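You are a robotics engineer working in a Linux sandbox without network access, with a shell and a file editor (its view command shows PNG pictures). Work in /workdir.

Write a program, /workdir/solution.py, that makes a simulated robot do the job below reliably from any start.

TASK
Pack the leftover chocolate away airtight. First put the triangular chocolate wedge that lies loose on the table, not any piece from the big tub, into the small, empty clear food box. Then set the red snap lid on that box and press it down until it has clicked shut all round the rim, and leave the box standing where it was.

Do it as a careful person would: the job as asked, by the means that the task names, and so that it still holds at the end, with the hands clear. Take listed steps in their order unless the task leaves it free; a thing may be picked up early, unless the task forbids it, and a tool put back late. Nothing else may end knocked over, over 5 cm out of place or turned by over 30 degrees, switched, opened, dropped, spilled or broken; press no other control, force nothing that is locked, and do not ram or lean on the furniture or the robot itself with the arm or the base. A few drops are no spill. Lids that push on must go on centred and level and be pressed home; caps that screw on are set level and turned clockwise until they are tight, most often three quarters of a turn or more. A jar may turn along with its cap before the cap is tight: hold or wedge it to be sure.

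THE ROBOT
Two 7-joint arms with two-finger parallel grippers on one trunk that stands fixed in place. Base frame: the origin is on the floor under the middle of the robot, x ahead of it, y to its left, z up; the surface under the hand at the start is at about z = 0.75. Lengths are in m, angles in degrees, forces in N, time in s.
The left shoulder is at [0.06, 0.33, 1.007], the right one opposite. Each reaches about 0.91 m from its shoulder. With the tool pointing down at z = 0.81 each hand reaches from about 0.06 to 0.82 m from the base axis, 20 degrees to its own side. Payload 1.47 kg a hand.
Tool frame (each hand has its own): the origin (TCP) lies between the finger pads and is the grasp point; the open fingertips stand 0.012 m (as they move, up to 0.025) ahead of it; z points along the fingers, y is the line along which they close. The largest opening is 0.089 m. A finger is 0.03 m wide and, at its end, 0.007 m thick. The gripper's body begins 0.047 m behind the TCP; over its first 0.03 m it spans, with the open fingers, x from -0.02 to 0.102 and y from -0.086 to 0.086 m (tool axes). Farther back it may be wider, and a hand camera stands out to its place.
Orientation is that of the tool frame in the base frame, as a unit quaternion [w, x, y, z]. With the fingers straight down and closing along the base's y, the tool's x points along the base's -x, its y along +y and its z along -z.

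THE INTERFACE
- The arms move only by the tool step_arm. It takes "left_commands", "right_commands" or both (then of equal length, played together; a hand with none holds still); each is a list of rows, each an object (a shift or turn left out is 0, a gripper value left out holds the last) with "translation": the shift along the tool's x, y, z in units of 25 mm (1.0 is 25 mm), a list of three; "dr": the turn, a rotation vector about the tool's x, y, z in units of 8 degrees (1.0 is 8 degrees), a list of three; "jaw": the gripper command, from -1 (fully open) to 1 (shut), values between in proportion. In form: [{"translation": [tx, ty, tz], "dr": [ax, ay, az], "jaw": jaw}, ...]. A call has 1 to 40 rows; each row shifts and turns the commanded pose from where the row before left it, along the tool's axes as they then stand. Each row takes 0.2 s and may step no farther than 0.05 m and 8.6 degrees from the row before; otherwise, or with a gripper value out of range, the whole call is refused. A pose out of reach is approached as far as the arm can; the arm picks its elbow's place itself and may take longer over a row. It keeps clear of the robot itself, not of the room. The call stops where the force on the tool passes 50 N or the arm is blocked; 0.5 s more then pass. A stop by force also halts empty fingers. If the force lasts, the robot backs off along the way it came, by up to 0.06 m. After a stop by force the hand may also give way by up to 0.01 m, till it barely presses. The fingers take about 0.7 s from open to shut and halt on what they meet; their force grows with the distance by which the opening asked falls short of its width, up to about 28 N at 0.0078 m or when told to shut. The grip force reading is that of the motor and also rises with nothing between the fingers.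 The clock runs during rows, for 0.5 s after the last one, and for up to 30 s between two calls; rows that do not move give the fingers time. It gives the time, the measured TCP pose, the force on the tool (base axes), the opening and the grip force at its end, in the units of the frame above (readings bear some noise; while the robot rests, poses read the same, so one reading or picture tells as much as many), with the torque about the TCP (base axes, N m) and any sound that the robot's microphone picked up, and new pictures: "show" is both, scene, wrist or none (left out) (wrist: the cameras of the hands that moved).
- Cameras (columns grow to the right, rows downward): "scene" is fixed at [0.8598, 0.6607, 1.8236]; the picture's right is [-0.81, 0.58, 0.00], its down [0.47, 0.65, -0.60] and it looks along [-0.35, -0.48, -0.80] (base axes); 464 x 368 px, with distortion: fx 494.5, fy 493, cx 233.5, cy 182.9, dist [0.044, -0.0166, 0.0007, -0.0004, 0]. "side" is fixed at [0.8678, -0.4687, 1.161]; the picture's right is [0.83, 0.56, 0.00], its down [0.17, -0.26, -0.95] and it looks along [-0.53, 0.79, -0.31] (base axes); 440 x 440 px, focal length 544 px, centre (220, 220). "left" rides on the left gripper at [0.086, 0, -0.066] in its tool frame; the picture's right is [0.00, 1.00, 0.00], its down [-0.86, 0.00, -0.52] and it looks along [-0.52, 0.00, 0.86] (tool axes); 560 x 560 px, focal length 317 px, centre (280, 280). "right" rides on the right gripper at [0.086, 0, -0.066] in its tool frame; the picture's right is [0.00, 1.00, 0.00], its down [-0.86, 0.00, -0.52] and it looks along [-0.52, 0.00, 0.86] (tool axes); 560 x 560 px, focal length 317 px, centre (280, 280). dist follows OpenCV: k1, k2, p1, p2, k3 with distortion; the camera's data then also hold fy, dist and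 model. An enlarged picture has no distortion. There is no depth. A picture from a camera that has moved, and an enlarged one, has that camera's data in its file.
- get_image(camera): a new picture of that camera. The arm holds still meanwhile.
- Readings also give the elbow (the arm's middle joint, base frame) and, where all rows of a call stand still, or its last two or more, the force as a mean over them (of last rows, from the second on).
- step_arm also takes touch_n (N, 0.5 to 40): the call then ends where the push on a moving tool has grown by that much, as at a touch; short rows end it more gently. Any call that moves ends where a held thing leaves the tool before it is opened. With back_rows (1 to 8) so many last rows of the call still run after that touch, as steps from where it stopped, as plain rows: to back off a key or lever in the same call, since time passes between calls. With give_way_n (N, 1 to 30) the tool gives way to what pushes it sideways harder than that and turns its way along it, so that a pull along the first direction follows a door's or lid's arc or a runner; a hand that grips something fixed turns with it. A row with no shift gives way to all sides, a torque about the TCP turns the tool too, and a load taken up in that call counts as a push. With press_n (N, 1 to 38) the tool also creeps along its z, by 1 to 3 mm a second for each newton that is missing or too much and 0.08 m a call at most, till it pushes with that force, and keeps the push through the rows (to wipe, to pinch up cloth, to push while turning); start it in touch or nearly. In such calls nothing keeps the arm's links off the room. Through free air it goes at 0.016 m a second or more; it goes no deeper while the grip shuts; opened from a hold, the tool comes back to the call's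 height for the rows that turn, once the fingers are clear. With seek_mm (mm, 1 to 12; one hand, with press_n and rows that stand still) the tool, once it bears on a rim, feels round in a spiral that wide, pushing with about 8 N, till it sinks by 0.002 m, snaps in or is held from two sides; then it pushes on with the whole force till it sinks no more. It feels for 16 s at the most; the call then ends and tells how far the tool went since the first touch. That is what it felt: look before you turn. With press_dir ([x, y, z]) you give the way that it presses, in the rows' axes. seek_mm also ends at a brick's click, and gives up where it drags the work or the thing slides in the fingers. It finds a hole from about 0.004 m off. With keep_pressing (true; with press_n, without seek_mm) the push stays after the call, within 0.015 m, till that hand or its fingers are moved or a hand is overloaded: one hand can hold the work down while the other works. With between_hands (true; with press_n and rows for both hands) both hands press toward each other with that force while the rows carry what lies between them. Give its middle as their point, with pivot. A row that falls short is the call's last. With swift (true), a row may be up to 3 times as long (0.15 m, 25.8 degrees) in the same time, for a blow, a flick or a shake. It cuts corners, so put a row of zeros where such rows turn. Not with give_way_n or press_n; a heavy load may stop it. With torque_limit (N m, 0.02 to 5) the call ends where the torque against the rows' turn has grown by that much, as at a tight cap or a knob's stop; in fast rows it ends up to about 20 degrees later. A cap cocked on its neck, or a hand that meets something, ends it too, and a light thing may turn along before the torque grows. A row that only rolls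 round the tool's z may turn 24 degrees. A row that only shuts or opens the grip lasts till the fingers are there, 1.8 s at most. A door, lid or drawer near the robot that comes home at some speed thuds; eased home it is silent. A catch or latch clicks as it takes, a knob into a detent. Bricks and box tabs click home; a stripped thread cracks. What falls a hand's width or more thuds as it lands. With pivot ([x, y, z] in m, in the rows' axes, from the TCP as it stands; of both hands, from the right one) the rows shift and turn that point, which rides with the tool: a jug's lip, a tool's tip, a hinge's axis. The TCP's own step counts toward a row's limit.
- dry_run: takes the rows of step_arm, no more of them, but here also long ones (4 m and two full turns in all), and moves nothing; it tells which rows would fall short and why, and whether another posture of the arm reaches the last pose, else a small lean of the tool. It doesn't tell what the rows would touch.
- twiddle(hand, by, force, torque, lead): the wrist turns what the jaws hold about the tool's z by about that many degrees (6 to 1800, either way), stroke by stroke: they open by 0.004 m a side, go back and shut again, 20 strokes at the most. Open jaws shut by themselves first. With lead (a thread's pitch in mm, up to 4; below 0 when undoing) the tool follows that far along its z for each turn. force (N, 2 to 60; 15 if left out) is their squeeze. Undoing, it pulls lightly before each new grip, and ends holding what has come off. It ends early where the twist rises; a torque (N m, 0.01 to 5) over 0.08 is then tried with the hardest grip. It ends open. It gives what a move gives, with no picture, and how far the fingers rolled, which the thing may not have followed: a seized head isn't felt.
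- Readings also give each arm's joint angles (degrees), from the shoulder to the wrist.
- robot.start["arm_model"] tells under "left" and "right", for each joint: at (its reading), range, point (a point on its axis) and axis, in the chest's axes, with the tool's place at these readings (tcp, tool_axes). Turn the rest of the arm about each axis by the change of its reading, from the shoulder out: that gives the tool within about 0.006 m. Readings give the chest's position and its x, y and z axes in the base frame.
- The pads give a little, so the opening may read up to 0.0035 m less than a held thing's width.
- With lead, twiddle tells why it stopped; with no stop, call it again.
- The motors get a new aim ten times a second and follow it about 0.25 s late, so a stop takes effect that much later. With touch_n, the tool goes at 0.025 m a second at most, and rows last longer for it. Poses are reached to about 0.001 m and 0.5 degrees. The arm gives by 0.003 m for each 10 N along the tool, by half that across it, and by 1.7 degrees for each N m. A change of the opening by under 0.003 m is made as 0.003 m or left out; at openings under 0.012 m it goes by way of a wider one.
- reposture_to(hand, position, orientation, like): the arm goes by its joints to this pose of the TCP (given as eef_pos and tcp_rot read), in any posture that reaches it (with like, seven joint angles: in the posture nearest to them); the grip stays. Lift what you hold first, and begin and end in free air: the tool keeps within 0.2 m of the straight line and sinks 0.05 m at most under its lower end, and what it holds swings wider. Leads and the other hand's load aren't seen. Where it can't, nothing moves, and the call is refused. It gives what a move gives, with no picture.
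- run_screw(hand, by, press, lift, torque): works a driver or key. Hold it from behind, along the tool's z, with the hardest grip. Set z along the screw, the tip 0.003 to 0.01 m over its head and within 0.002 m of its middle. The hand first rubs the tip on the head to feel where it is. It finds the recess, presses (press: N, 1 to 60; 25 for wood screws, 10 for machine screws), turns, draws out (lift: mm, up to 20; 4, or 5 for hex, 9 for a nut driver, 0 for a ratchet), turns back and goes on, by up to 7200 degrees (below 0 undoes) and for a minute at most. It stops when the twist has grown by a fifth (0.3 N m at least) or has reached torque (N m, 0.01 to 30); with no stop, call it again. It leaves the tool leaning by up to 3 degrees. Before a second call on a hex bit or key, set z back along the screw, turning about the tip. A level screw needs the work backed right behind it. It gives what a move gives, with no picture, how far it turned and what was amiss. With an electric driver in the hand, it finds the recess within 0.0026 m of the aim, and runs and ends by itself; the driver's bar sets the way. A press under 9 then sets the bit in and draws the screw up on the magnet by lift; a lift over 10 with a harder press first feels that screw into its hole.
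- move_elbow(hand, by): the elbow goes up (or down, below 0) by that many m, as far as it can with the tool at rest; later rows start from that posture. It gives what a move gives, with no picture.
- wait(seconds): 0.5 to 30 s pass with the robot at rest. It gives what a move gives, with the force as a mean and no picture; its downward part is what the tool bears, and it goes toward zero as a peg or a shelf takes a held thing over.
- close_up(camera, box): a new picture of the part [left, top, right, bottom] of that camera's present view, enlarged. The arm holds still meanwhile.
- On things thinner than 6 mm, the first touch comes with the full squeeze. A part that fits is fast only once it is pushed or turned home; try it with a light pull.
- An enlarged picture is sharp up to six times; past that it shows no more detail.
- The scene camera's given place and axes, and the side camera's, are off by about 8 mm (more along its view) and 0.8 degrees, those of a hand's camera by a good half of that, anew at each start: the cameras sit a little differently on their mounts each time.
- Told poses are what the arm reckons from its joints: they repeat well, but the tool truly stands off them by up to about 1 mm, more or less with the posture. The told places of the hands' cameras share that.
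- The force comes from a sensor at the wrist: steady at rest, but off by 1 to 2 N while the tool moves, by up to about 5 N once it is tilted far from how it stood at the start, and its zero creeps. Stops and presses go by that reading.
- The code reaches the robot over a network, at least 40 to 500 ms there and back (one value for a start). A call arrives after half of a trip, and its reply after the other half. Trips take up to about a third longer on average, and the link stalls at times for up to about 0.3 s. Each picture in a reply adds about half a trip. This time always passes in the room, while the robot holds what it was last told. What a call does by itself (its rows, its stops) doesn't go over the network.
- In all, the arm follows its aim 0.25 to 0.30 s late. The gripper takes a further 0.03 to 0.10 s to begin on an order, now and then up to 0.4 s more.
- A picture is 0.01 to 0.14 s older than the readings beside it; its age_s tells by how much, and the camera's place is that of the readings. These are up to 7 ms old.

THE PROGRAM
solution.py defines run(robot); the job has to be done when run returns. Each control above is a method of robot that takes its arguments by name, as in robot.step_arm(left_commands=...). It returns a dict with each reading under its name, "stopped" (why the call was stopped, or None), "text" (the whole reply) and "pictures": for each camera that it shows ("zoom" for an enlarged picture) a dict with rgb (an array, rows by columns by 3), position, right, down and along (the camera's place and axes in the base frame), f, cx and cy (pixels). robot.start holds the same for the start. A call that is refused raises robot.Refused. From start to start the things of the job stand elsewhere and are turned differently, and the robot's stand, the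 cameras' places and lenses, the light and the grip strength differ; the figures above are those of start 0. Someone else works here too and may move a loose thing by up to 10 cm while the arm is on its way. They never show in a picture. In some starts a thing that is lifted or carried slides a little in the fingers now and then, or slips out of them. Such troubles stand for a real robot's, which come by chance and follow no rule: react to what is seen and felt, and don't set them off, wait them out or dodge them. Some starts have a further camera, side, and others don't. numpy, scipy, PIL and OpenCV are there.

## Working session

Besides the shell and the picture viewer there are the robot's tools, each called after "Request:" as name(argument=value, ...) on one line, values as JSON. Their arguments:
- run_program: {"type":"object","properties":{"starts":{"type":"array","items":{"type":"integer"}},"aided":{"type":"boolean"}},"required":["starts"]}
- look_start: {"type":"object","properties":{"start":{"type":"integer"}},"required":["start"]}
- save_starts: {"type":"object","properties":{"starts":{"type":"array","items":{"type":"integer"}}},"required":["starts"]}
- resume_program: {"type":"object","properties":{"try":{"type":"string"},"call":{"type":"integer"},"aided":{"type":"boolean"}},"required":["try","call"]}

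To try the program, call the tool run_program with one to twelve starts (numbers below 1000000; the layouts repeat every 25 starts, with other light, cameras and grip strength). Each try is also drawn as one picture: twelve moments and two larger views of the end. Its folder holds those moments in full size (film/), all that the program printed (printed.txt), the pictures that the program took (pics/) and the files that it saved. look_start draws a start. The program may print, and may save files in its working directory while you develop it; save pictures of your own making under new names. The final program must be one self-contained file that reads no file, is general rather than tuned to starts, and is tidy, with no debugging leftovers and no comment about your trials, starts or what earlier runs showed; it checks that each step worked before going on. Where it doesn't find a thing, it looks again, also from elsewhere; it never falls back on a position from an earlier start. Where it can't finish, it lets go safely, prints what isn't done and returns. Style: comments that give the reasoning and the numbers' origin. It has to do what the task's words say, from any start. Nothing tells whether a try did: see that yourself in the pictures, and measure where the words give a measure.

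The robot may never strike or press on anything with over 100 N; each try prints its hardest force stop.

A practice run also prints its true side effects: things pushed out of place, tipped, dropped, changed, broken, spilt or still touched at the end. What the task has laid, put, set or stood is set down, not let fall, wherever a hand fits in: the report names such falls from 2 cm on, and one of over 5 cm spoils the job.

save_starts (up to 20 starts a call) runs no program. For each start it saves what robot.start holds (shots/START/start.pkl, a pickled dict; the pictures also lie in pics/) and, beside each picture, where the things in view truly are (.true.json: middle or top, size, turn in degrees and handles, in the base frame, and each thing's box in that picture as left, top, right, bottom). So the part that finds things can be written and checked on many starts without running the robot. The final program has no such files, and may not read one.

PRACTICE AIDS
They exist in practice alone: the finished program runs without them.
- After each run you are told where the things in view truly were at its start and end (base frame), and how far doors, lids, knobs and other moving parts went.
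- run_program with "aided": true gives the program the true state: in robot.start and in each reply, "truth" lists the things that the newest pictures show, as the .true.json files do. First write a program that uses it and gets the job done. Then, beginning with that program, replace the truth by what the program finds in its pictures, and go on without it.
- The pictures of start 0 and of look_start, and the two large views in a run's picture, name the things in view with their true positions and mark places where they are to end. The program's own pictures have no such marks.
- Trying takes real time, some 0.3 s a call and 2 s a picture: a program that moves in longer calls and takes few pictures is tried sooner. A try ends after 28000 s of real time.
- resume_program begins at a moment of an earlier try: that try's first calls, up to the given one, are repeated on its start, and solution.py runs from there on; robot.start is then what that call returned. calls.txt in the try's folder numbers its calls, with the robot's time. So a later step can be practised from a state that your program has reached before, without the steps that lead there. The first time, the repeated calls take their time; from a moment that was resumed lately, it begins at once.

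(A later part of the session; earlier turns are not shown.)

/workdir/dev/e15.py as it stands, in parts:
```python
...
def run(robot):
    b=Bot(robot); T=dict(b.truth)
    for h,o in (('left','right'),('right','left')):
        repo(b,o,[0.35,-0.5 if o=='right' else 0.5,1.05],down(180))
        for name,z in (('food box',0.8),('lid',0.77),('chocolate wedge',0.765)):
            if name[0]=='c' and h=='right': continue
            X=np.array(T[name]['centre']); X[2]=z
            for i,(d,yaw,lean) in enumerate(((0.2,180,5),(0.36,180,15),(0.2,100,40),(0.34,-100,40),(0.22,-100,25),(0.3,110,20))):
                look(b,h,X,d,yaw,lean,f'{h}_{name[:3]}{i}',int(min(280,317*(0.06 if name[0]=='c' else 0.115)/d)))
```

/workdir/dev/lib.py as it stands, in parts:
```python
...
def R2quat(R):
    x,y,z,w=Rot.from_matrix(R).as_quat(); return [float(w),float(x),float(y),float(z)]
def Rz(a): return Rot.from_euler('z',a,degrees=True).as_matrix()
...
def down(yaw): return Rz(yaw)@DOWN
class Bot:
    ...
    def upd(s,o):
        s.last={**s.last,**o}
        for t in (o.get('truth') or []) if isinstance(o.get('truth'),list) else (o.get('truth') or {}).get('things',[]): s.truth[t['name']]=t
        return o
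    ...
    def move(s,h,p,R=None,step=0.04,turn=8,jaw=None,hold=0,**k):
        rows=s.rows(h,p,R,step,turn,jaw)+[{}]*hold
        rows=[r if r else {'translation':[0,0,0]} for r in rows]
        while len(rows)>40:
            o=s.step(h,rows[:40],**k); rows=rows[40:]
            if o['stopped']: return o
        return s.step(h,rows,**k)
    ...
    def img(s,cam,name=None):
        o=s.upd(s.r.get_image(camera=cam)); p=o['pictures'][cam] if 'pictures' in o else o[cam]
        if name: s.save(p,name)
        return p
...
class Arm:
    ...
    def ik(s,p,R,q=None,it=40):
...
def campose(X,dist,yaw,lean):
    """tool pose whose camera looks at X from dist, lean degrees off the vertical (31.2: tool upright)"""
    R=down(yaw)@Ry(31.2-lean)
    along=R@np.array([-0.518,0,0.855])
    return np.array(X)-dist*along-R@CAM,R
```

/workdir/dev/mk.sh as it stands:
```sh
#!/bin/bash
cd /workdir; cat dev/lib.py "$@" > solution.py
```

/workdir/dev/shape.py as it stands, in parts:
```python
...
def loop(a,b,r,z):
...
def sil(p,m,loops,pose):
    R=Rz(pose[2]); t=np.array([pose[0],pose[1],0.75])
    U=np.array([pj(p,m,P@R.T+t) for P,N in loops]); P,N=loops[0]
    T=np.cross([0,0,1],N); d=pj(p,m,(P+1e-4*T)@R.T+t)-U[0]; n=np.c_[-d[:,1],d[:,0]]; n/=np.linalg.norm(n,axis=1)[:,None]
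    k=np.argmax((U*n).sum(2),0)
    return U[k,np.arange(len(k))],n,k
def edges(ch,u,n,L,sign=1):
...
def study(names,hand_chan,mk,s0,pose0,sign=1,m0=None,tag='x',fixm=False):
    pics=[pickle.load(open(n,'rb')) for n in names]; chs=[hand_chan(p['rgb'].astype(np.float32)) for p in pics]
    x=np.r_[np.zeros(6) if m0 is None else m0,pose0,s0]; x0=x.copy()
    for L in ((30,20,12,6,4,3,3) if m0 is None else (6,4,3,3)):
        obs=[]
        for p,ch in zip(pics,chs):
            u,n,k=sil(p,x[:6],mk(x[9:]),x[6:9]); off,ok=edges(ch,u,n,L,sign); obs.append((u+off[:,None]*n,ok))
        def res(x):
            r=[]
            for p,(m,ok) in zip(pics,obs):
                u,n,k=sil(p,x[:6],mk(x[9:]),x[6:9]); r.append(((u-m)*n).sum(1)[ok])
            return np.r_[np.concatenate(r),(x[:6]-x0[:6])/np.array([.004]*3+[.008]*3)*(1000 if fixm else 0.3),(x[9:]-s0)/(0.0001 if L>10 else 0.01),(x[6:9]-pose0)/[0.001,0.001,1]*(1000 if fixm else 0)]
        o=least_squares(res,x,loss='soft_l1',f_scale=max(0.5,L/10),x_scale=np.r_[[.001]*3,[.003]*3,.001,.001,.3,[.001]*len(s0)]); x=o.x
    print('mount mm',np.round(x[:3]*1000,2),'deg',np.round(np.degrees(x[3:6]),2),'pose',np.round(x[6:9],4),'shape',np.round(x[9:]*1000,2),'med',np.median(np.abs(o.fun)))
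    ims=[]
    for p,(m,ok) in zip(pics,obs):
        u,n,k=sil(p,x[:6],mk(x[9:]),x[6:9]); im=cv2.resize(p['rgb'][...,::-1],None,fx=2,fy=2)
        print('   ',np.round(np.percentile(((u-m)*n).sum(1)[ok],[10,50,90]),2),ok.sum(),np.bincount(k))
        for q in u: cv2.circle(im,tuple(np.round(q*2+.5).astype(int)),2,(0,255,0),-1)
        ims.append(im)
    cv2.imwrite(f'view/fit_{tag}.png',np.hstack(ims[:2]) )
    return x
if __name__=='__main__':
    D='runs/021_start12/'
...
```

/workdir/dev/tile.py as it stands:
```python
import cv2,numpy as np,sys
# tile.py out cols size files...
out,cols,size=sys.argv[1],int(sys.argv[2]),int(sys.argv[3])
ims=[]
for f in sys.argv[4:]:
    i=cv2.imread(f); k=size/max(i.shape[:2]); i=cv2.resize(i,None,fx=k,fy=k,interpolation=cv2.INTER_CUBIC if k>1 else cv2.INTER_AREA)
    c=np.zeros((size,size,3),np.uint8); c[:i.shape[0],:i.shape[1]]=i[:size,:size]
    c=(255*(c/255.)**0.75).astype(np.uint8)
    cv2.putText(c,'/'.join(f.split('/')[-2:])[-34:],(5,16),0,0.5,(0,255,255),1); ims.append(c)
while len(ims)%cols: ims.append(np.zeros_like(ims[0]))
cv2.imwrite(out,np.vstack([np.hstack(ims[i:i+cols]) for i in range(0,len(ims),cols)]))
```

```bash
cd /workdir; cat > dev/shape2.py <<'E'
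import sys,glob; sys.path.insert(0,'dev')
from shape import *
def tri(v,z):
    v=np.array(v).reshape(3,2); P=[];N=[]
    for i in range(3):
        a,b=v[i],v[(i+1)%3]; t=(b-a)/np.linalg.norm(b-a)
        for u in np.linspace(.06,.94,24): P.append(a+u*(b-a)); N.append([t[1],-t[0]])
    return np.c_[P,np.full(len(P),z)],np.c_[N,np.zeros(len(P))]
def mkbox(s): return [loop(s[0],s[1],s[2],s[3]),loop(s[0],s[1],s[2],s[4]),loop(s[0]-s[5],s[1]-s[5],s[2]-s[5],0.061)]
def mklid(s):
    out=[loop(s[0],s[1],s[2],s[3]),loop(s[0],s[1],s[2],s[4]),loop(s[0]-s[5],s[1]-s[5],s[2]-s[5],0.027)]
    P,N=out[0]; tab=np.abs(N[:,0])>0.999
    Q=P.copy(); Q[tab,0]=np.sign(Q[tab,0])*s[6]; Q[tab,2]=0; Q2=Q.copy(); Q2[tab,2]=s[7]
    return out+[(Q,N),(Q2,N)]
def mkw(s): 
    v=[-s[0]/2,-s[1]/3,s[0]/2,-s[1]/3,s[2],2*s[1]/3]
    return [tri(v,s[3]),tri(v,s[4])]
MK={'foo':mkbox,'lid':mklid,'cho':mkw}
CH={'foo':lambda i:i.min(2),'lid':lambda i:i[...,0]-i[...,1]-np.abs(i[...,1]-i[...,2]),'cho':lambda i:i[...,0]}
S0={'foo':np.array([.081,.045,.026,.059,.056,.0015]),'lid':np.array([.085,.049,.030,.010,.024,.0025,.085,.02]),'cho':np.array([.054,.06,0.0,.023,0.0])}
NAME={'foo':'food box','lid':'lid','cho':'chocolate wedge'}
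def do(run,h,kinds):
    pics=[(k,pickle.load(open(f,'rb'))) for k in kinds for f in sorted(glob.glob(f'runs/{run}/{h}_{k}*.pkl'))]
    chs=[CH[k](p['rgb'].astype(np.float32)) for k,p in pics]
    T=pics[-1][1]['truth']; x=[np.zeros(6)]; idx={}; n=6
    for k in kinds:
        t=T[NAME[k]]; x.append(np.r_[t['centre'][:2],t['yaw']+(WY if k=='cho' else 0),S0[k]]); idx[k]=n; n+=3+len(S0[k])
    nn=n; x=np.r_[np.concatenate(x),np.zeros(6*len(pics))]; x0=x.copy()
    def S(x,i):
        k,p=pics[i]; j=idx[k]; return sil(p,x[:6]+x[nn+6*i:nn+6*i+6],MK[k](x[j+3:j+3+len(S0[k])]),x[j:j+3])
    sp=None
    for L in (40,25,12,6,4,3):
        obs=[]
        for i in range(len(pics)):
            u,n_,k=S(x,i); off,ok=edges(chs[i],u,n_,L+(4 if pics[i][0]=='cho' else 0)); obs.append((u+off[:,None]*n_,ok))
        def res(x):
            r=[]
            for i,(m,ok) in enumerate(obs):
                u,n_,k=S(x,i); e=((u-m)*n_).sum(1)[ok]/max(1,L/5)/(4 if pics[i][0]=='cho' else 1); r.append(np.sign(e)*np.sqrt(np.log1p(e*e)))
            pr=[x[:6]/np.array([.005,.005,.01]+[.008]*3),(x[nn:].reshape(-1,6)/np.array([.0004]*3+[.0012]*3)).ravel()]
            for k in kinds: j=idx[k]; pr.append((x[j+3:j+3+len(S0[k])]-S0[k])/(0.0001 if L>20 and k!='cho' else 0.005))
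            return np.r_[np.concatenate(r),np.concatenate(pr)]
        sc=np.where(np.abs(x0)>1,.3,.001)
        o=least_squares(res,x,x_scale=sc,max_nfev=5); x=o.x
    print(run,h,'mount mm',np.round(x[:3]*1000,2),'deg',np.round(np.degrees(x[3:6]),2))
    for k in kinds: j=idx[k]; print('  ',k,'pose err',np.round((x[j:j+3]-x0[j:j+3])*[1000,1000,1],2),'shape',np.round(x[j+3:j+3+len(S0[k])]*1000,2))
    nu=x[nn:].reshape(-1,6); print('   nuis rms',np.round(nu[:,:3].std(0)*1000,2),np.round(np.degrees(nu[:,3:].std(0)),3))
    ims=[]
    for i,(m,ok) in enumerate(obs):
        u,n_,k=S(x,i); im=pics[i][1]['rgb'][...,::-1].copy()
        for q in u: cv2.circle(im,tuple(np.round(q).astype(int)),1,(0,255,0),-1)
        cv2.putText(im,str(np.round(np.percentile(((u-m)*n_).sum(1)[ok],[10,50,90]),2)),(5,20),0,.6,(0,255,255))
        ims.append(cv2.resize(im,(400,400),interpolation=cv2.INTER_AREA))
    while len(ims)%5: ims.append(ims[0]*0)
    cv2.imwrite(f'view/fit_{run}_{h}.png',np.vstack([np.hstack(ims[i:i+5]) for i in range(0,len(ims),5)]))
WY=0
if __name__=='__main__':
    for h in ('left','right'): do(sys.argv[1],h,['foo','lid'])
E
(time python dev/shape2.py 022_start12) > /tmp/a.txt 2>&1 & python dev/shape2.py 022_start20 > /tmp/b.txt 2>&1; wait; cat /tmp/a.txt /tmp/b.txt
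```

```text
022_start12 left mount mm [ -0.17   6.21 -17.01] deg [-0.   -0.03  0.35]
   foo pose err [-0.05  0.09  0.68] shape [81.1  45.1  26.23 59.42 57.18  1.68]
   lid pose err [-0.    0.43  0.21] shape [84.62 48.83 30.07 10.6  24.86  1.35 84.39 20.  ]
   nuis rms [0.08 0.1  0.16] [0.014 0.01  0.007]
022_start12 right mount mm [ 2.23 -0.92  3.59] deg [0.06 0.64 0.06]
   foo pose err [ 0.18 -0.54  0.4 ] shape [80.91 44.98 26.14 59.46 58.11  1.73]
   lid pose err [ 0.29 -0.32 -0.12] shape [84.57 48.86 30.16 10.39 24.32  1.78 84.5  20.  ]
   nuis rms [0.14 0.22 0.21] [0.016 0.019 0.014]

real	1m9.343s
user	1m8.079s
sys	0m0.221s
022_start20 left mount mm [-3.36 -1.13  8.82] deg [ 0.12 -0.14  0.23]
   foo pose err [-0.17 -0.36 -0.56] shape [81.02 45.11 26.36 60.1  57.79  0.95]
   lid pose err [-0.64 -0.11 -0.51] shape [84.74 48.89 30.14 10.52 25.01  1.29 84.62 20.  ]
   nuis rms [0.09 0.07 0.14] [0.01  0.015 0.013]
022_start20 right mount mm [2.45 2.28 1.13] deg [-0.1   0.16  0.16]
   foo pose err [-0.7  -0.69 -0.34] shape [81.06 45.14 26.33 59.65 57.56  1.14]
   lid pose err [-0.68 -0.49 -0.31] shape [84.7  48.87 30.11 10.21 24.81  1.42 84.76 20.  ]
   nuis rms [0.14 0.18 0.19] [0.02  0.009 0.014]
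```

```bash
cd /workdir; cat > dev/shape3.py <<'E'
import sys; sys.path.insert(0,'dev')
from shape2 import *
M={'022_start12':np.r_[np.array([-0.17,6.21,-17.01])/1000,np.radians([0,-.03,.35])],'022_start20':np.r_[np.array([-3.36,-1.13,8.82])/1000,np.radians([.12,-.14,.23])]}
ims=[]
for run,m in M.items():
    pics=[pickle.load(open(f,'rb')) for f in sorted(glob.glob(f'runs/{run}/left_cho*.pkl'))]
    t=pics[0]['truth']['chocolate wedge']; c=np.array(t['centre'])
    g=np.arange(-200,200)*0.00025; X,Y=np.meshgrid(g,-g)
    for p in (pics[0],pics[2],pics[4]):
        P=np.c_[X.ravel(),Y.ravel(),np.zeros(X.size)]@Rz(t['yaw']).T+[c[0],c[1],0.773]
        uv=pj(p,m,P).astype(np.float32).reshape(400,400,2)
        im=cv2.remap(p['rgb'][...,::-1].copy(),uv[...,0],uv[...,1],cv2.INTER_LINEAR)
        for k in range(0,400,40): cv2.line(im,(k,0),(k,399),(90,90,0),1); cv2.line(im,(0,k),(399,k),(90,90,0),1)
        ims.append(cv2.resize(im,None,fx=1.5,fy=1.5))
cv2.imwrite('view/a.png',np.vstack([np.hstack(ims[:3]),np.hstack(ims[3:])]))
E
python dev/shape3.py
```

```text
(no output)
```

View /workdir/view/a.png

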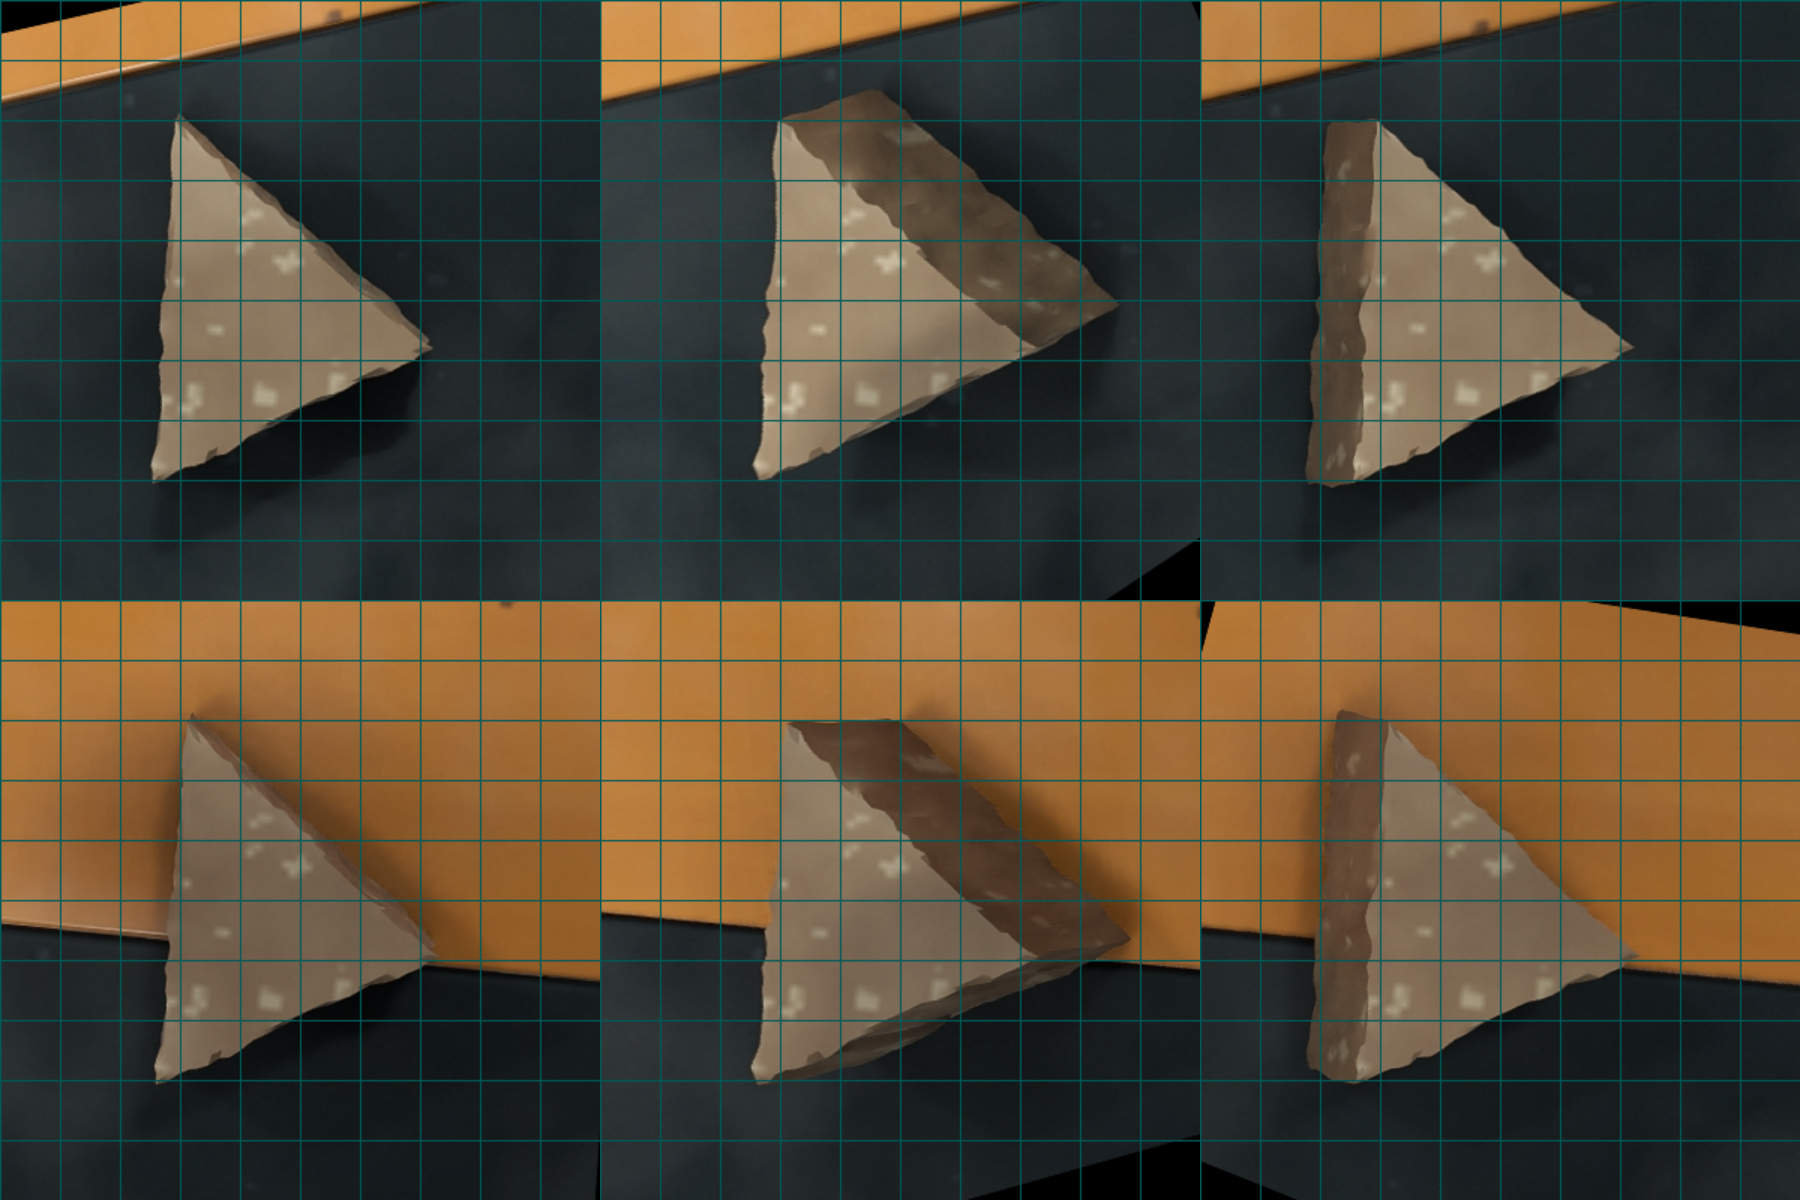

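```bash
cd /workdir; cat > dev/e16.py <<'E'
def run(robot):
    b=Bot(robot)
    V={'left':[((0.46,0.36),0.48,180,8),((0.60,0.2),0.42,180,5)],'right':[((0.46,-0.1),0.48,180,8),((0.60,0.02),0.42,180,5)]}
    P={'left':[0.35,0.5,1.05],'right':[0.35,-0.5,1.05]}
    def rp(h,p,R):
        q,e=b.arm[h].ik(np.array(p,float),R)
        b.upd(b.r.reposture_to(hand=h,position=[float(x) for x in p],orientation=R2quat(R),like=np.degrees(q).tolist()))
    rp('right',P['right'],down(180))
    for h in ('left','right'):
        for i,(X,d,yaw,lean) in enumerate(V[h]):
            p,R=campose([*X,0.75],d,yaw,lean)
            if i==0: rp(h,p,R)
            b.move(h,p,R,hold=1); b.img(h,f'{h}{i}')
        if h=='left': b.move(h,P[h],down(180))
E
dev/mk.sh dev/e16.py
```

```text
(no output)
```

Request:
run_program(starts=[50,51,52,53,54,55,56,57,58,59,60,61], aided=true)

```text
start 50: the program ran to its end; ended at 19 s after 12 calls; force stops 0; side effects: none; picture: runs/023_start50/film.png
truly, at the start (base frame, m): chocolate wedge middle [0.698, 0.156, 0.761], turned 20.0 degrees; food box middle [0.519, 0.143, 0.78], turned -170.0 degrees; lid middle [0.6, -0.023, 0.768], turned -90.0 degrees
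truly, at the end (base frame, m): chocolate wedge middle [0.698, 0.156, 0.761], turned 20.0 degrees; food box middle [0.519, 0.143, 0.78], turned -170.0 degrees; lid middle [0.6, -0.023, 0.768], turned -90.0 degrees
truly, parts that move: gas knob turns from 0 (shut) to 170 (open) degrees: 0 at the start, 0 to 0 on the way, 0 at the end; cartridge lever slides from 0 (shut) to 34 (open) mm: 34 at the start, 34 to 34 on the way, 34 at the end

start 51: the program ran to its end; ended at 21 s after 12 calls; force stops 0; side effects: none; picture: runs/023_start51/film.png
truly, at the start (base frame, m): chocolate wedge middle [0.627, 0.454, 0.761], turned -30.0 degrees; food box middle [0.594, 0.235, 0.78], turned 159.0 degrees; lid middle [0.6, -0.104, 0.768], turned -90.0 degrees
truly, at the end (base frame, m): chocolate wedge middle [0.627, 0.454, 0.761], turned -30.0 degrees; food box middle [0.594, 0.235, 0.78], turned 159.0 degrees; lid middle [0.6, -0.104, 0.768], turned -90.0 degrees
truly, parts that move: gas knob turns from 0 (shut) to 170 (open) degrees: 0 at the start, 0 to 0 on the way, 0 at the end; cartridge lever slides from 0 (shut) to 34 (open) mm: 34 at the start, 34 to 34 on the way, 34 at the end

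start 52: the program ran to its end; ended at 21 s after 12 calls; force stops 0; side effects: none; picture: runs/023_start52/film.png
truly, at the start (base frame, m): chocolate wedge middle [0.568, 0.103, 0.761], turned 140.0 degrees; food box middle [0.699, 0.049, 0.78], turned 118.0 degrees
truly, at the end (base frame, m): chocolate wedge middle [0.568, 0.103, 0.761], turned 140.0 degrees; food box middle [0.699, 0.049, 0.78], turned 118.0 degrees; lid middle [0.687, -0.2, 0.768], turned -90.0 degrees

start 53: the program ran to its end; ended at 23 s after 12 calls; force stops 0; side effects: none; picture: runs/023_start53/film.png
truly, at the start (base frame, m): chocolate wedge middle [0.715, 0.282, 0.761], turned 116.0 degrees; food box middle [0.707, -0.056, 0.78], turned -82.0 degrees; lid middle [0.544, -0.2, 0.768], turned -90.0 degrees
truly, at the end (base frame, m): chocolate wedge middle [0.715, 0.282, 0.761], turned 116.0 degrees; food box middle [0.707, -0.056, 0.78], turned -82.0 degrees; lid middle [0.544, -0.2, 0.768], turned -90.0 degrees

start 54: the program ran to its end; ended at 24 s after 12 calls; force stops 0; side effects: none; picture: runs/023_start54/film.png
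truly, at the start (base frame, m): chocolate wedge middle [0.661, 0.259, 0.761], turned 143.0 degrees; food box middle [0.517, 0.192, 0.78], turned -81.0 degrees; lid middle [0.6, -0.086, 0.768], turned -90.0 degrees
truly, at the end (base frame, m): chocolate wedge middle [0.661, 0.259, 0.761], turned 143.0 degrees; food box middle [0.517, 0.192, 0.78], turned -81.0 degrees; lid middle [0.6, -0.086, 0.768], turned -90.0 degrees
truly, parts that move: gas knob turns from 0 (shut) to 170 (open) degrees: 0 at the start, 0 to 0 on the way, 0 at the end; cartridge lever slides from 0 (shut) to 34 (open) mm: 34 at the start, 34 to 34 on the way, 34 at the end

start 55: the program ran to its end; ended at 19 s after 12 calls; force stops 0; side effects: none; picture: runs/023_start55/film.png
truly, at the start (base frame, m): chocolate wedge middle [0.697, 0.175, 0.761], turned 101.0 degrees; food box middle [0.516, 0.154, 0.78], turned -151.0 degrees; lid middle [0.6, -0.037, 0.768], turned -90.0 degrees
truly, at the end (base frame, m): chocolate wedge middle [0.697, 0.175, 0.761], turned 101.0 degrees; food box middle [0.516, 0.154, 0.78], turned -151.0 degrees; lid middle [0.6, -0.037, 0.768], turned -90.0 degrees
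truly, parts that move: cartridge lever slides from 0 (shut) to 34 (open) mm: 34 at the start, 34 to 34 on the way, 34 at the end; gas knob turns from 0 (shut) to 170 (open) degrees: 0 at the start, 0 to 0 on the way, 0 at the end

start 56: the program ran to its end; ended at 23 s after 12 calls; force stops 0; side effects: none; picture: runs/023_start56/film.png
truly, at the start (base frame, m): chocolate wedge middle [0.666, 0.241, 0.761], turned 172.0 degrees; food box middle [0.553, 0.087, 0.78], turned 171.0 degrees; lid middle [0.55, -0.174, 0.768], turned -90.0 degrees
truly, at the end (base frame, m): chocolate wedge middle [0.666, 0.241, 0.761], turned 172.0 degrees; food box middle [0.553, 0.087, 0.78], turned 171.0 degrees; lid middle [0.55, -0.174, 0.768], turned -90.0 degrees; cartridge lever middle [0.869, 0.137, 0.784], slid to 0.034 (shut 0.0, open 0.034); foil wrapper middle [0.868, -0.027, 0.751], its own corners [[0.819, -0.019, 0.751], [0.847, -0.072, 0.751], [0.917, -0.035, 0.75], [0.889, 0.018, 0.751]], 100% lying open; gas knob middle [0.869, 0.193, 0.798], turned to 0.0 degrees (shut 0.0, open 170.0); foil wrapper middle [0.871, -0.033, 0.751], its own corners [[0.821, -0.037, 0.751], [0.86, -0.082, 0.751], [0.921, -0.03, 0.751], [0.881, 0.016, 0.751]], 100% lying open; foil wrapper middle [0.874, -0.035, 0.751], its own corners [[0.824, -0.033, 0.751], [0.858, -0.082, 0.751], [0.924, -0.038, 0.751], [0.89, 0.012, 0.751]], 100% lying open; chopping board middle [0.808, 0.225, 0.754], turned -93.0 degrees
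truly, parts that move: kitchen scale tare button slides from 0 (shut) to 2 (open) mm: -0 at the start, -0 to -0 on the way, -0 at the end; gas knob turns from 0 (shut) to 170 (open) degrees: 0 at the start, 0 to 0 on the way, 0 at the end; cartridge lever slides from 0 (shut) to 34 (open) mm: 34 at the start, 34 to 34 on the way, 34 at the end

start 57: the program ran to its end; ended at 21 s after 12 calls; force stops 0; side effects: none; picture: runs/023_start57/film.png
truly, at the start (base frame, m): chocolate wedge middle [0.677, 0.218, 0.761], turned -1.0 degrees; food box middle [0.524, 0.045, 0.78], turned 93.0 degrees; lid middle [0.495, -0.2, 0.768], turned -90.0 degrees
truly, at the end (base frame, m): chocolate wedge middle [0.677, 0.218, 0.761], turned -1.0 degrees; food box middle [0.524, 0.045, 0.78], turned 93.0 degrees; lid middle [0.495, -0.2, 0.768], turned -90.0 degrees
truly, parts that move: gas knob turns from 0 (shut) to 170 (open) degrees: 0 at the start, 0 to 0 on the way, 0 at the end; cartridge lever slides from 0 (shut) to 34 (open) mm: 34 at the start, 34 to 34 on the way, 34 at the end

start 58: the program ran to its end; ended at 24 s after 12 calls; force stops 0; side effects: none; picture: runs/023_start58/film.png
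truly, at the start (base frame, m): chocolate wedge middle [0.525, 0.477, 0.761], turned -11.0 degrees; food box middle [0.734, 0.251, 0.78], turned -82.0 degrees; lid middle [0.65, -0.098, 0.768], turned -90.0 degrees
truly, at the end (base frame, m): chocolate wedge middle [0.525, 0.477, 0.761], turned -11.0 degrees; food box middle [0.734, 0.251, 0.78], turned -82.0 degrees; lid middle [0.65, -0.098, 0.768], turned -90.0 degrees

start 59: the program ran to its end; ended at 21 s after 12 calls; force stops 0; side effects: none; picture: runs/023_start59/film.png
truly, at the start (base frame, m): chocolate wedge middle [0.541, 0.339, 0.761], turned -146.0 degrees; food box middle [0.609, 0.161, 0.78], turned -89.0 degrees
truly, at the end (base frame, m): chocolate wedge middle [0.541, 0.339, 0.761], turned -146.0 degrees; food box middle [0.609, 0.161, 0.78], turned -89.0 degrees; lid middle [0.65, -0.159, 0.768], turned -90.0 degrees

start 60: the program ran to its end; ended at 24 s after 12 calls; force stops 0; side effects: none; picture: runs/023_start60/film.png
truly, at the start (base frame, m): chocolate wedge middle [0.627, 0.391, 0.761], turned 103.0 degrees; food box middle [0.639, 0.188, 0.78], turned -109.0 degrees; lid middle [0.6, -0.011, 0.768], turned -90.0 degrees
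truly, at the end (base frame, m): chocolate wedge middle [0.627, 0.391, 0.761], turned 103.0 degrees; food box middle [0.639, 0.188, 0.78], turned -109.0 degrees; lid middle [0.6, -0.011, 0.768], turned -90.0 degrees
truly, parts that move: cartridge lever slides from 0 (shut) to 34 (open) mm: 34 at the start, 34 to 34 on the way, 34 at the end; gas knob turns from 0 (shut) to 170 (open) degrees: 0 at the start, 0 to 0 on the way, 0 at the end

start 61: the program ran to its end; ended at 18 s after 12 calls; force stops 0; side effects: none; picture: runs/023_start61/film.png
truly, at the start (base frame, m): chocolate wedge middle [0.506, 0.294, 0.761], turned -120.0 degrees; food box middle [0.655, 0.255, 0.78], turned 50.0 degrees; lid middle [0.641, -0.15, 0.768], turned -90.0 degrees
truly, at the end (base frame, m): chocolate wedge middle [0.506, 0.294, 0.761], turned -120.0 degrees; food box middle [0.655, 0.255, 0.78], turned 50.0 degrees; lid middle [0.641, -0.15, 0.768], turned -90.0 degrees
truly, parts that move: cartridge lever slides from 0 (shut) to 34 (open) mm: 34 at the start, 34 to 34 on the way, 34 at the end
```

Request:
run_program(starts=[62,63,64,65,66,67,68,69,70,73,74,91], aided=true)

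```text
start 62: the program ran to its end; ended at 22 s after 12 calls; force stops 0; side effects: none; picture: runs/024_start62/film.png
truly, at the start (base frame, m): chocolate wedge middle [0.603, 0.267, 0.761], turned -103.0 degrees; food box middle [0.451, 0.043, 0.78], turned 93.0 degrees; lid middle [0.55, -0.14, 0.768], turned -90.0 degrees
truly, at the end (base frame, m): chocolate wedge middle [0.603, 0.267, 0.761], turned -103.0 degrees; food box middle [0.451, 0.043, 0.78], turned 93.0 degrees; lid middle [0.55, -0.14, 0.768], turned -90.0 degrees; cartridge lever middle [0.869, 0.137, 0.784], slid to 0.034 (shut 0.0, open 0.034); foil wrapper middle [0.868, -0.027, 0.751], its own corners [[0.819, -0.019, 0.751], [0.847, -0.072, 0.751], [0.917, -0.035, 0.75], [0.889, 0.018, 0.751]], 100% lying open; gas knob middle [0.869, 0.193, 0.798], turned to 0.0 degrees (shut 0.0, open 170.0); foil wrapper middle [0.871, -0.033, 0.751], its own corners [[0.821, -0.037, 0.751], [0.861, -0.082, 0.751], [0.921, -0.029, 0.751], [0.881, 0.016, 0.751]], 100% lying open; foil wrapper middle [0.874, -0.035, 0.751], its own corners [[0.824, -0.033, 0.751], [0.858, -0.082, 0.751], [0.924, -0.037, 0.751], [0.89, 0.012, 0.751]], 100% lying open; chopping board middle [0.808, 0.225, 0.754], turned -93.0 degrees
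truly, parts that move: kitchen scale tare button slides from 0 (shut) to 2 (open) mm: -0 at the start, -0 to -0 on the way, -0 at the end; cartridge lever slides from 0 (shut) to 34 (open) mm: 34 at the start, 34 to 34 on the way, 34 at the end; gas knob turns from 0 (shut) to 170 (open) degrees: 0 at the start, 0 to 0 on the way, 0 at the end

start 63: the program ran to its end; ended at 23 s after 12 calls; force stops 0; side effects: none; picture: runs/024_start63/film.png
truly, at the start (base frame, m): chocolate wedge middle [0.448, 0.031, 0.761], turned -97.0 degrees; food box middle [0.46, 0.285, 0.78], turned 11.0 degrees; lid middle [0.55, -0.129, 0.768], turned -90.0 degrees
truly, at the end (base frame, m): chocolate wedge middle [0.448, 0.031, 0.761], turned -97.0 degrees; food box middle [0.46, 0.285, 0.78], turned 11.0 degrees; lid middle [0.55, -0.129, 0.768], turned -90.0 degrees; foil wrapper middle [0.868, 0.023, 0.751], its own corners [[0.819, 0.031, 0.751], [0.847, -0.022, 0.751], [0.917, 0.015, 0.75], [0.889, 0.068, 0.751]], 100% lying open; foil wrapper middle [0.871, 0.017, 0.751], its own corners [[0.821, 0.013, 0.751], [0.861, -0.032, 0.751], [0.921, 0.02, 0.751], [0.882, 0.066, 0.751]], 100% lying open; foil wrapper middle [0.874, 0.015, 0.751], its own corners [[0.824, 0.017, 0.751], [0.858, -0.032, 0.751], [0.924, 0.012, 0.751], [0.89, 0.062, 0.751]], 100% lying open; cartridge lever middle [0.869, 0.187, 0.784], slid to 0.034 (shut 0.0, open 0.034); label strip middle [0.802, -0.212, 0.751], its own corners [[0.75, -0.181, 0.75], [0.754, -0.249, 0.75], [0.854, -0.243, 0.75], [0.85, -0.176, 0.75]], 100% lying open
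truly, parts that move: gas knob turns from 0 (shut) to 170 (open) degrees: 0 at the start, 0 to 0 on the way, 0 at the end; cartridge lever slides from 0 (shut) to 34 (open) mm: 34 at the start, 34 to 34 on the way, 34 at the end

start 64: the program ran to its end; ended at 21 s after 12 calls; force stops 0; side effects: none; picture: runs/024_start64/film.png
truly, at the start (base frame, m): chocolate wedge middle [0.631, 0.071, 0.761], turned -144.0 degrees; food box middle [0.491, 0.033, 0.78], turned -104.0 degrees; lid middle [0.532, -0.2, 0.768], turned -90.0 degrees
truly, at the end (base frame, m): chocolate wedge middle [0.631, 0.071, 0.761], turned -144.0 degrees; food box middle [0.491, 0.033, 0.78], turned -104.0 degrees; lid middle [0.532, -0.2, 0.768], turned -90.0 degrees
truly, parts that move: gas knob turns from 0 (shut) to 170 (open) degrees: 0 at the start, 0 to 0 on the way, 0 at the end; cartridge lever slides from 0 (shut) to 34 (open) mm: 34 at the start, 34 to 34 on the way, 34 at the end

start 65: the program ran to its end; ended at 23 s after 12 calls; force stops 0; side effects: none; picture: runs/024_start65/film.png
truly, at the start (base frame, m): chocolate wedge middle [0.551, 0.316, 0.761], turned -168.0 degrees; food box middle [0.532, 0.214, 0.78], turned -176.0 degrees; lid middle [0.6, -0.037, 0.768], turned -90.0 degrees
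truly, at the end (base frame, m): chocolate wedge middle [0.551, 0.316, 0.761], turned -168.0 degrees; food box middle [0.532, 0.214, 0.78], turned -176.0 degrees; lid middle [0.6, -0.037, 0.768], turned -90.0 degrees
truly, parts that move: gas knob turns from 0 (shut) to 170 (open) degrees: 0 at the start, 0 to 0 on the way, 0 at the end; cartridge lever slides from 0 (shut) to 34 (open) mm: 34 at the start, 34 to 34 on the way, 34 at the end

start 66: the program ran to its end; ended at 23 s after 12 calls; force stops 0; side effects: none; picture: runs/024_start66/film.png
truly, at the start (base frame, m): chocolate wedge middle [0.765, 0.42, 0.761], turned -65.0 degrees; food box middle [0.667, 0.127, 0.78], turned -163.0 degrees; lid middle [0.65, -0.102, 0.768], turned -90.0 degrees
truly, at the end (base frame, m): chocolate wedge middle [0.765, 0.42, 0.761], turned -65.0 degrees; food box middle [0.667, 0.127, 0.78], turned -163.0 degrees; lid middle [0.65, -0.102, 0.768], turned -90.0 degrees

start 67: the program ran to its end; ended at 24 s after 12 calls; force stops 0; side effects: none; picture: runs/024_start67/film.png
truly, at the start (base frame, m): chocolate wedge middle [0.656, 0.554, 0.761], turned -143.0 degrees; food box middle [0.624, 0.203, 0.78], turned -168.0 degrees; lid middle [0.6, -0.023, 0.768], turned -90.0 degrees
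truly, at the end (base frame, m): chocolate wedge middle [0.656, 0.554, 0.761], turned -143.0 degrees; food box middle [0.624, 0.203, 0.78], turned -168.0 degrees; lid middle [0.6, -0.023, 0.768], turned -90.0 degrees
truly, parts that move: gas knob turns from 0 (shut) to 170 (open) degrees: 0 at the start, 0 to 0 on the way, 0 at the end; cartridge lever slides from 0 (shut) to 34 (open) mm: 34 at the start, 34 to 34 on the way, 34 at the end

start 68: the program ran to its end; ended at 22 s after 12 calls; force stops 0; side effects: none; picture: runs/024_start68/film.png
truly, at the start (base frame, m): chocolate wedge middle [0.556, -0.022, 0.761], turned 44.0 degrees; food box middle [0.677, 0.092, 0.78], turned 100.0 degrees; lid middle [0.537, -0.2, 0.768], turned -90.0 degrees
truly, at the end (base frame, m): chocolate wedge middle [0.556, -0.022, 0.761], turned 44.0 degrees; food box middle [0.677, 0.092, 0.78], turned 100.0 degrees; lid middle [0.537, -0.2, 0.768], turned -90.0 degrees
truly, parts that move: gas knob turns from 0 (shut) to 170 (open) degrees: 0 at the start, 0 to 0 on the way, 0 at the end; cartridge lever slides from 0 (shut) to 34 (open) mm: 34 at the start, 34 to 34 on the way, 34 at the end

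start 69: the program ran to its end; ended at 22 s after 12 calls; force stops 0; side effects: none; picture: runs/024_start69/film.png
truly, at the start (base frame, m): chocolate wedge middle [0.573, 0.285, 0.761], turned 80.0 degrees; food box middle [0.549, 0.1, 0.78], turned -136.0 degrees; lid middle [0.6, -0.232, 0.763], turned -90.0 degrees
truly, at the end (base frame, m): chocolate wedge middle [0.573, 0.285, 0.761], turned 80.0 degrees; food box middle [0.549, 0.1, 0.78], turned -136.0 degrees; lid middle [0.6, -0.232, 0.763], turned -90.0 degrees
truly, parts that move: cartridge lever slides from 0 (shut) to 34 (open) mm: 34 at the start, 34 to 34 on the way, 34 at the end; gas knob turns from 0 (shut) to 170 (open) degrees: 0 at the start, 0 to 0 on the way, 0 at the end

start 70: the program ran to its end; ended at 19 s after 12 calls; force stops 0; side effects: none; picture: runs/024_start70/film.png
truly, at the start (base frame, m): chocolate wedge middle [0.662, 0.242, 0.761], turned -85.0 degrees; food box middle [0.506, 0.12, 0.78], turned 54.0 degrees; lid middle [0.55, -0.134, 0.768], turned -90.0 degrees
truly, at the end (base frame, m): chocolate wedge middle [0.662, 0.242, 0.761], turned -85.0 degrees; food box middle [0.506, 0.12, 0.78], turned 54.0 degrees; lid middle [0.55, -0.134, 0.768], turned -90.0 degrees; cartridge lever middle [0.869, 0.137, 0.784], slid to 0.034 (shut 0.0, open 0.034); foil wrapper middle [0.868, -0.027, 0.751], its own corners [[0.819, -0.019, 0.751], [0.847, -0.072, 0.751], [0.917, -0.035, 0.75], [0.889, 0.018, 0.751]], 100% lying open; gas knob middle [0.869, 0.193, 0.798], turned to 0.0 degrees (shut 0.0, open 170.0); foil wrapper middle [0.871, -0.033, 0.751], its own corners [[0.821, -0.037, 0.751],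 [0.861, -0.082, 0.751], [0.921, -0.029, 0.751], [0.881, 0.016, 0.751]], 100% lying open; foil wrapper middle [0.874, -0.035, 0.751], its own corners [[0.824, -0.033, 0.751], [0.858, -0.082, 0.751], [0.924, -0.037, 0.751], [0.89, 0.012, 0.751]], 100% lying open; chopping board middle [0.808, 0.225, 0.754], turned -93.0 degrees
truly, parts that move: kitchen scale tare button slides from 0 (shut) to 2 (open) mm: -0 at the start, -0 to -0 on the way, -0 at the end; gas knob turns from 0 (shut) to 170 (open) degrees: 0 at the start, 0 to 0 on the way, 0 at the end; cartridge lever slides from 0 (shut) to 34 (open) mm: 34 at the start, 34 to 34 on the way, 34 at the end

start 73: the program ran to its end; ended at 19 s after 12 calls; force stops 0; side effects: none; picture: runs/024_start73/film.png
truly, at the start (base frame, m): chocolate wedge middle [0.605, 0.293, 0.761], turned 144.0 degrees; food box middle [0.531, 0.038, 0.78], turned -11.0 degrees; lid middle [0.427, -0.2, 0.768], turned -90.0 degrees
truly, at the end (base frame, m): chocolate wedge middle [0.605, 0.293, 0.761], turned 144.0 degrees; food box middle [0.531, 0.038, 0.78], turned -11.0 degrees; lid middle [0.427, -0.2, 0.768], turned -90.0 degrees; foil wrapper middle [0.868, 0.023, 0.751], its own corners [[0.819, 0.031, 0.751], [0.847, -0.022, 0.751], [0.917, 0.015, 0.75], [0.889, 0.068, 0.751]], 100% lying open; foil wrapper middle [0.871, 0.017, 0.751], its own corners [[0.821, 0.013, 0.751], [0.861, -0.032, 0.751], [0.921, 0.021, 0.751], [0.881, 0.066, 0.751]], 100% lying open; foil wrapper middle [0.874, 0.015, 0.751], its own corners [[0.824, 0.017, 0.751], [0.858, -0.032, 0.751], [0.924, 0.013, 0.751], [0.89, 0.062, 0.751]], 100% lying open; cartridge lever middle [0.869, 0.187,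 0.784], slid to 0.034 (shut 0.0, open 0.034); label strip middle [0.802, -0.212, 0.751], its own corners [[0.75, -0.181, 0.75], [0.754, -0.249, 0.75], [0.854, -0.243, 0.75], [0.85, -0.175, 0.75]], 100% lying open
truly, parts that move: kitchen scale tare button slides from 0 (shut) to 2 (open) mm: -0 at the start, -0 to -0 on the way, -0 at the end; gas knob turns from 0 (shut) to 170 (open) degrees: 0 at the start, 0 to 0 on the way, 0 at the end; cartridge lever slides from 0 (shut) to 34 (open) mm: 34 at the start, 34 to 34 on the way, 34 at the end

start 74: the program ran to its end; ended at 23 s after 12 calls; force stops 0; side effects: none; picture: runs/024_start74/film.png
truly, at the start (base frame, m): chocolate wedge middle [0.713, 0.294, 0.761], turned -175.0 degrees; food box middle [0.586, 0.129, 0.78], turned -148.0 degrees; lid middle [0.65, -0.093, 0.768], turned -90.0 degrees
truly, at the end (base frame, m): chocolate wedge middle [0.713, 0.294, 0.761], turned -175.0 degrees; food box middle [0.586, 0.129, 0.78], turned -148.0 degrees; lid middle [0.65, -0.093, 0.768], turned -90.0 degrees

start 91: the program ran to its end; ended at 19 s after 12 calls; force stops 0; side effects: none; picture: runs/024_start91/film.png
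truly, at the start (base frame, m): chocolate wedge middle [0.765, 0.42, 0.761], turned -65.0 degrees; food box middle [0.667, 0.127, 0.78], turned -163.0 degrees; lid middle [0.65, -0.102, 0.768], turned -90.0 degrees
truly, at the end (base frame, m): chocolate wedge middle [0.765, 0.42, 0.761], turned -65.0 degrees; food box middle [0.667, 0.127, 0.78], turned -163.0 degrees; lid middle [0.65, -0.102, 0.768], turned -90.0 degrees
```

```bash
cd /workdir; python dev/tile.py view/a.png 4 480 runs/023_start{53,58}/{left0,left1,right0,right1}.png runs/024_start{66,73}/{left0,left1,right0,right1}.png
```

```text
(no output)
```

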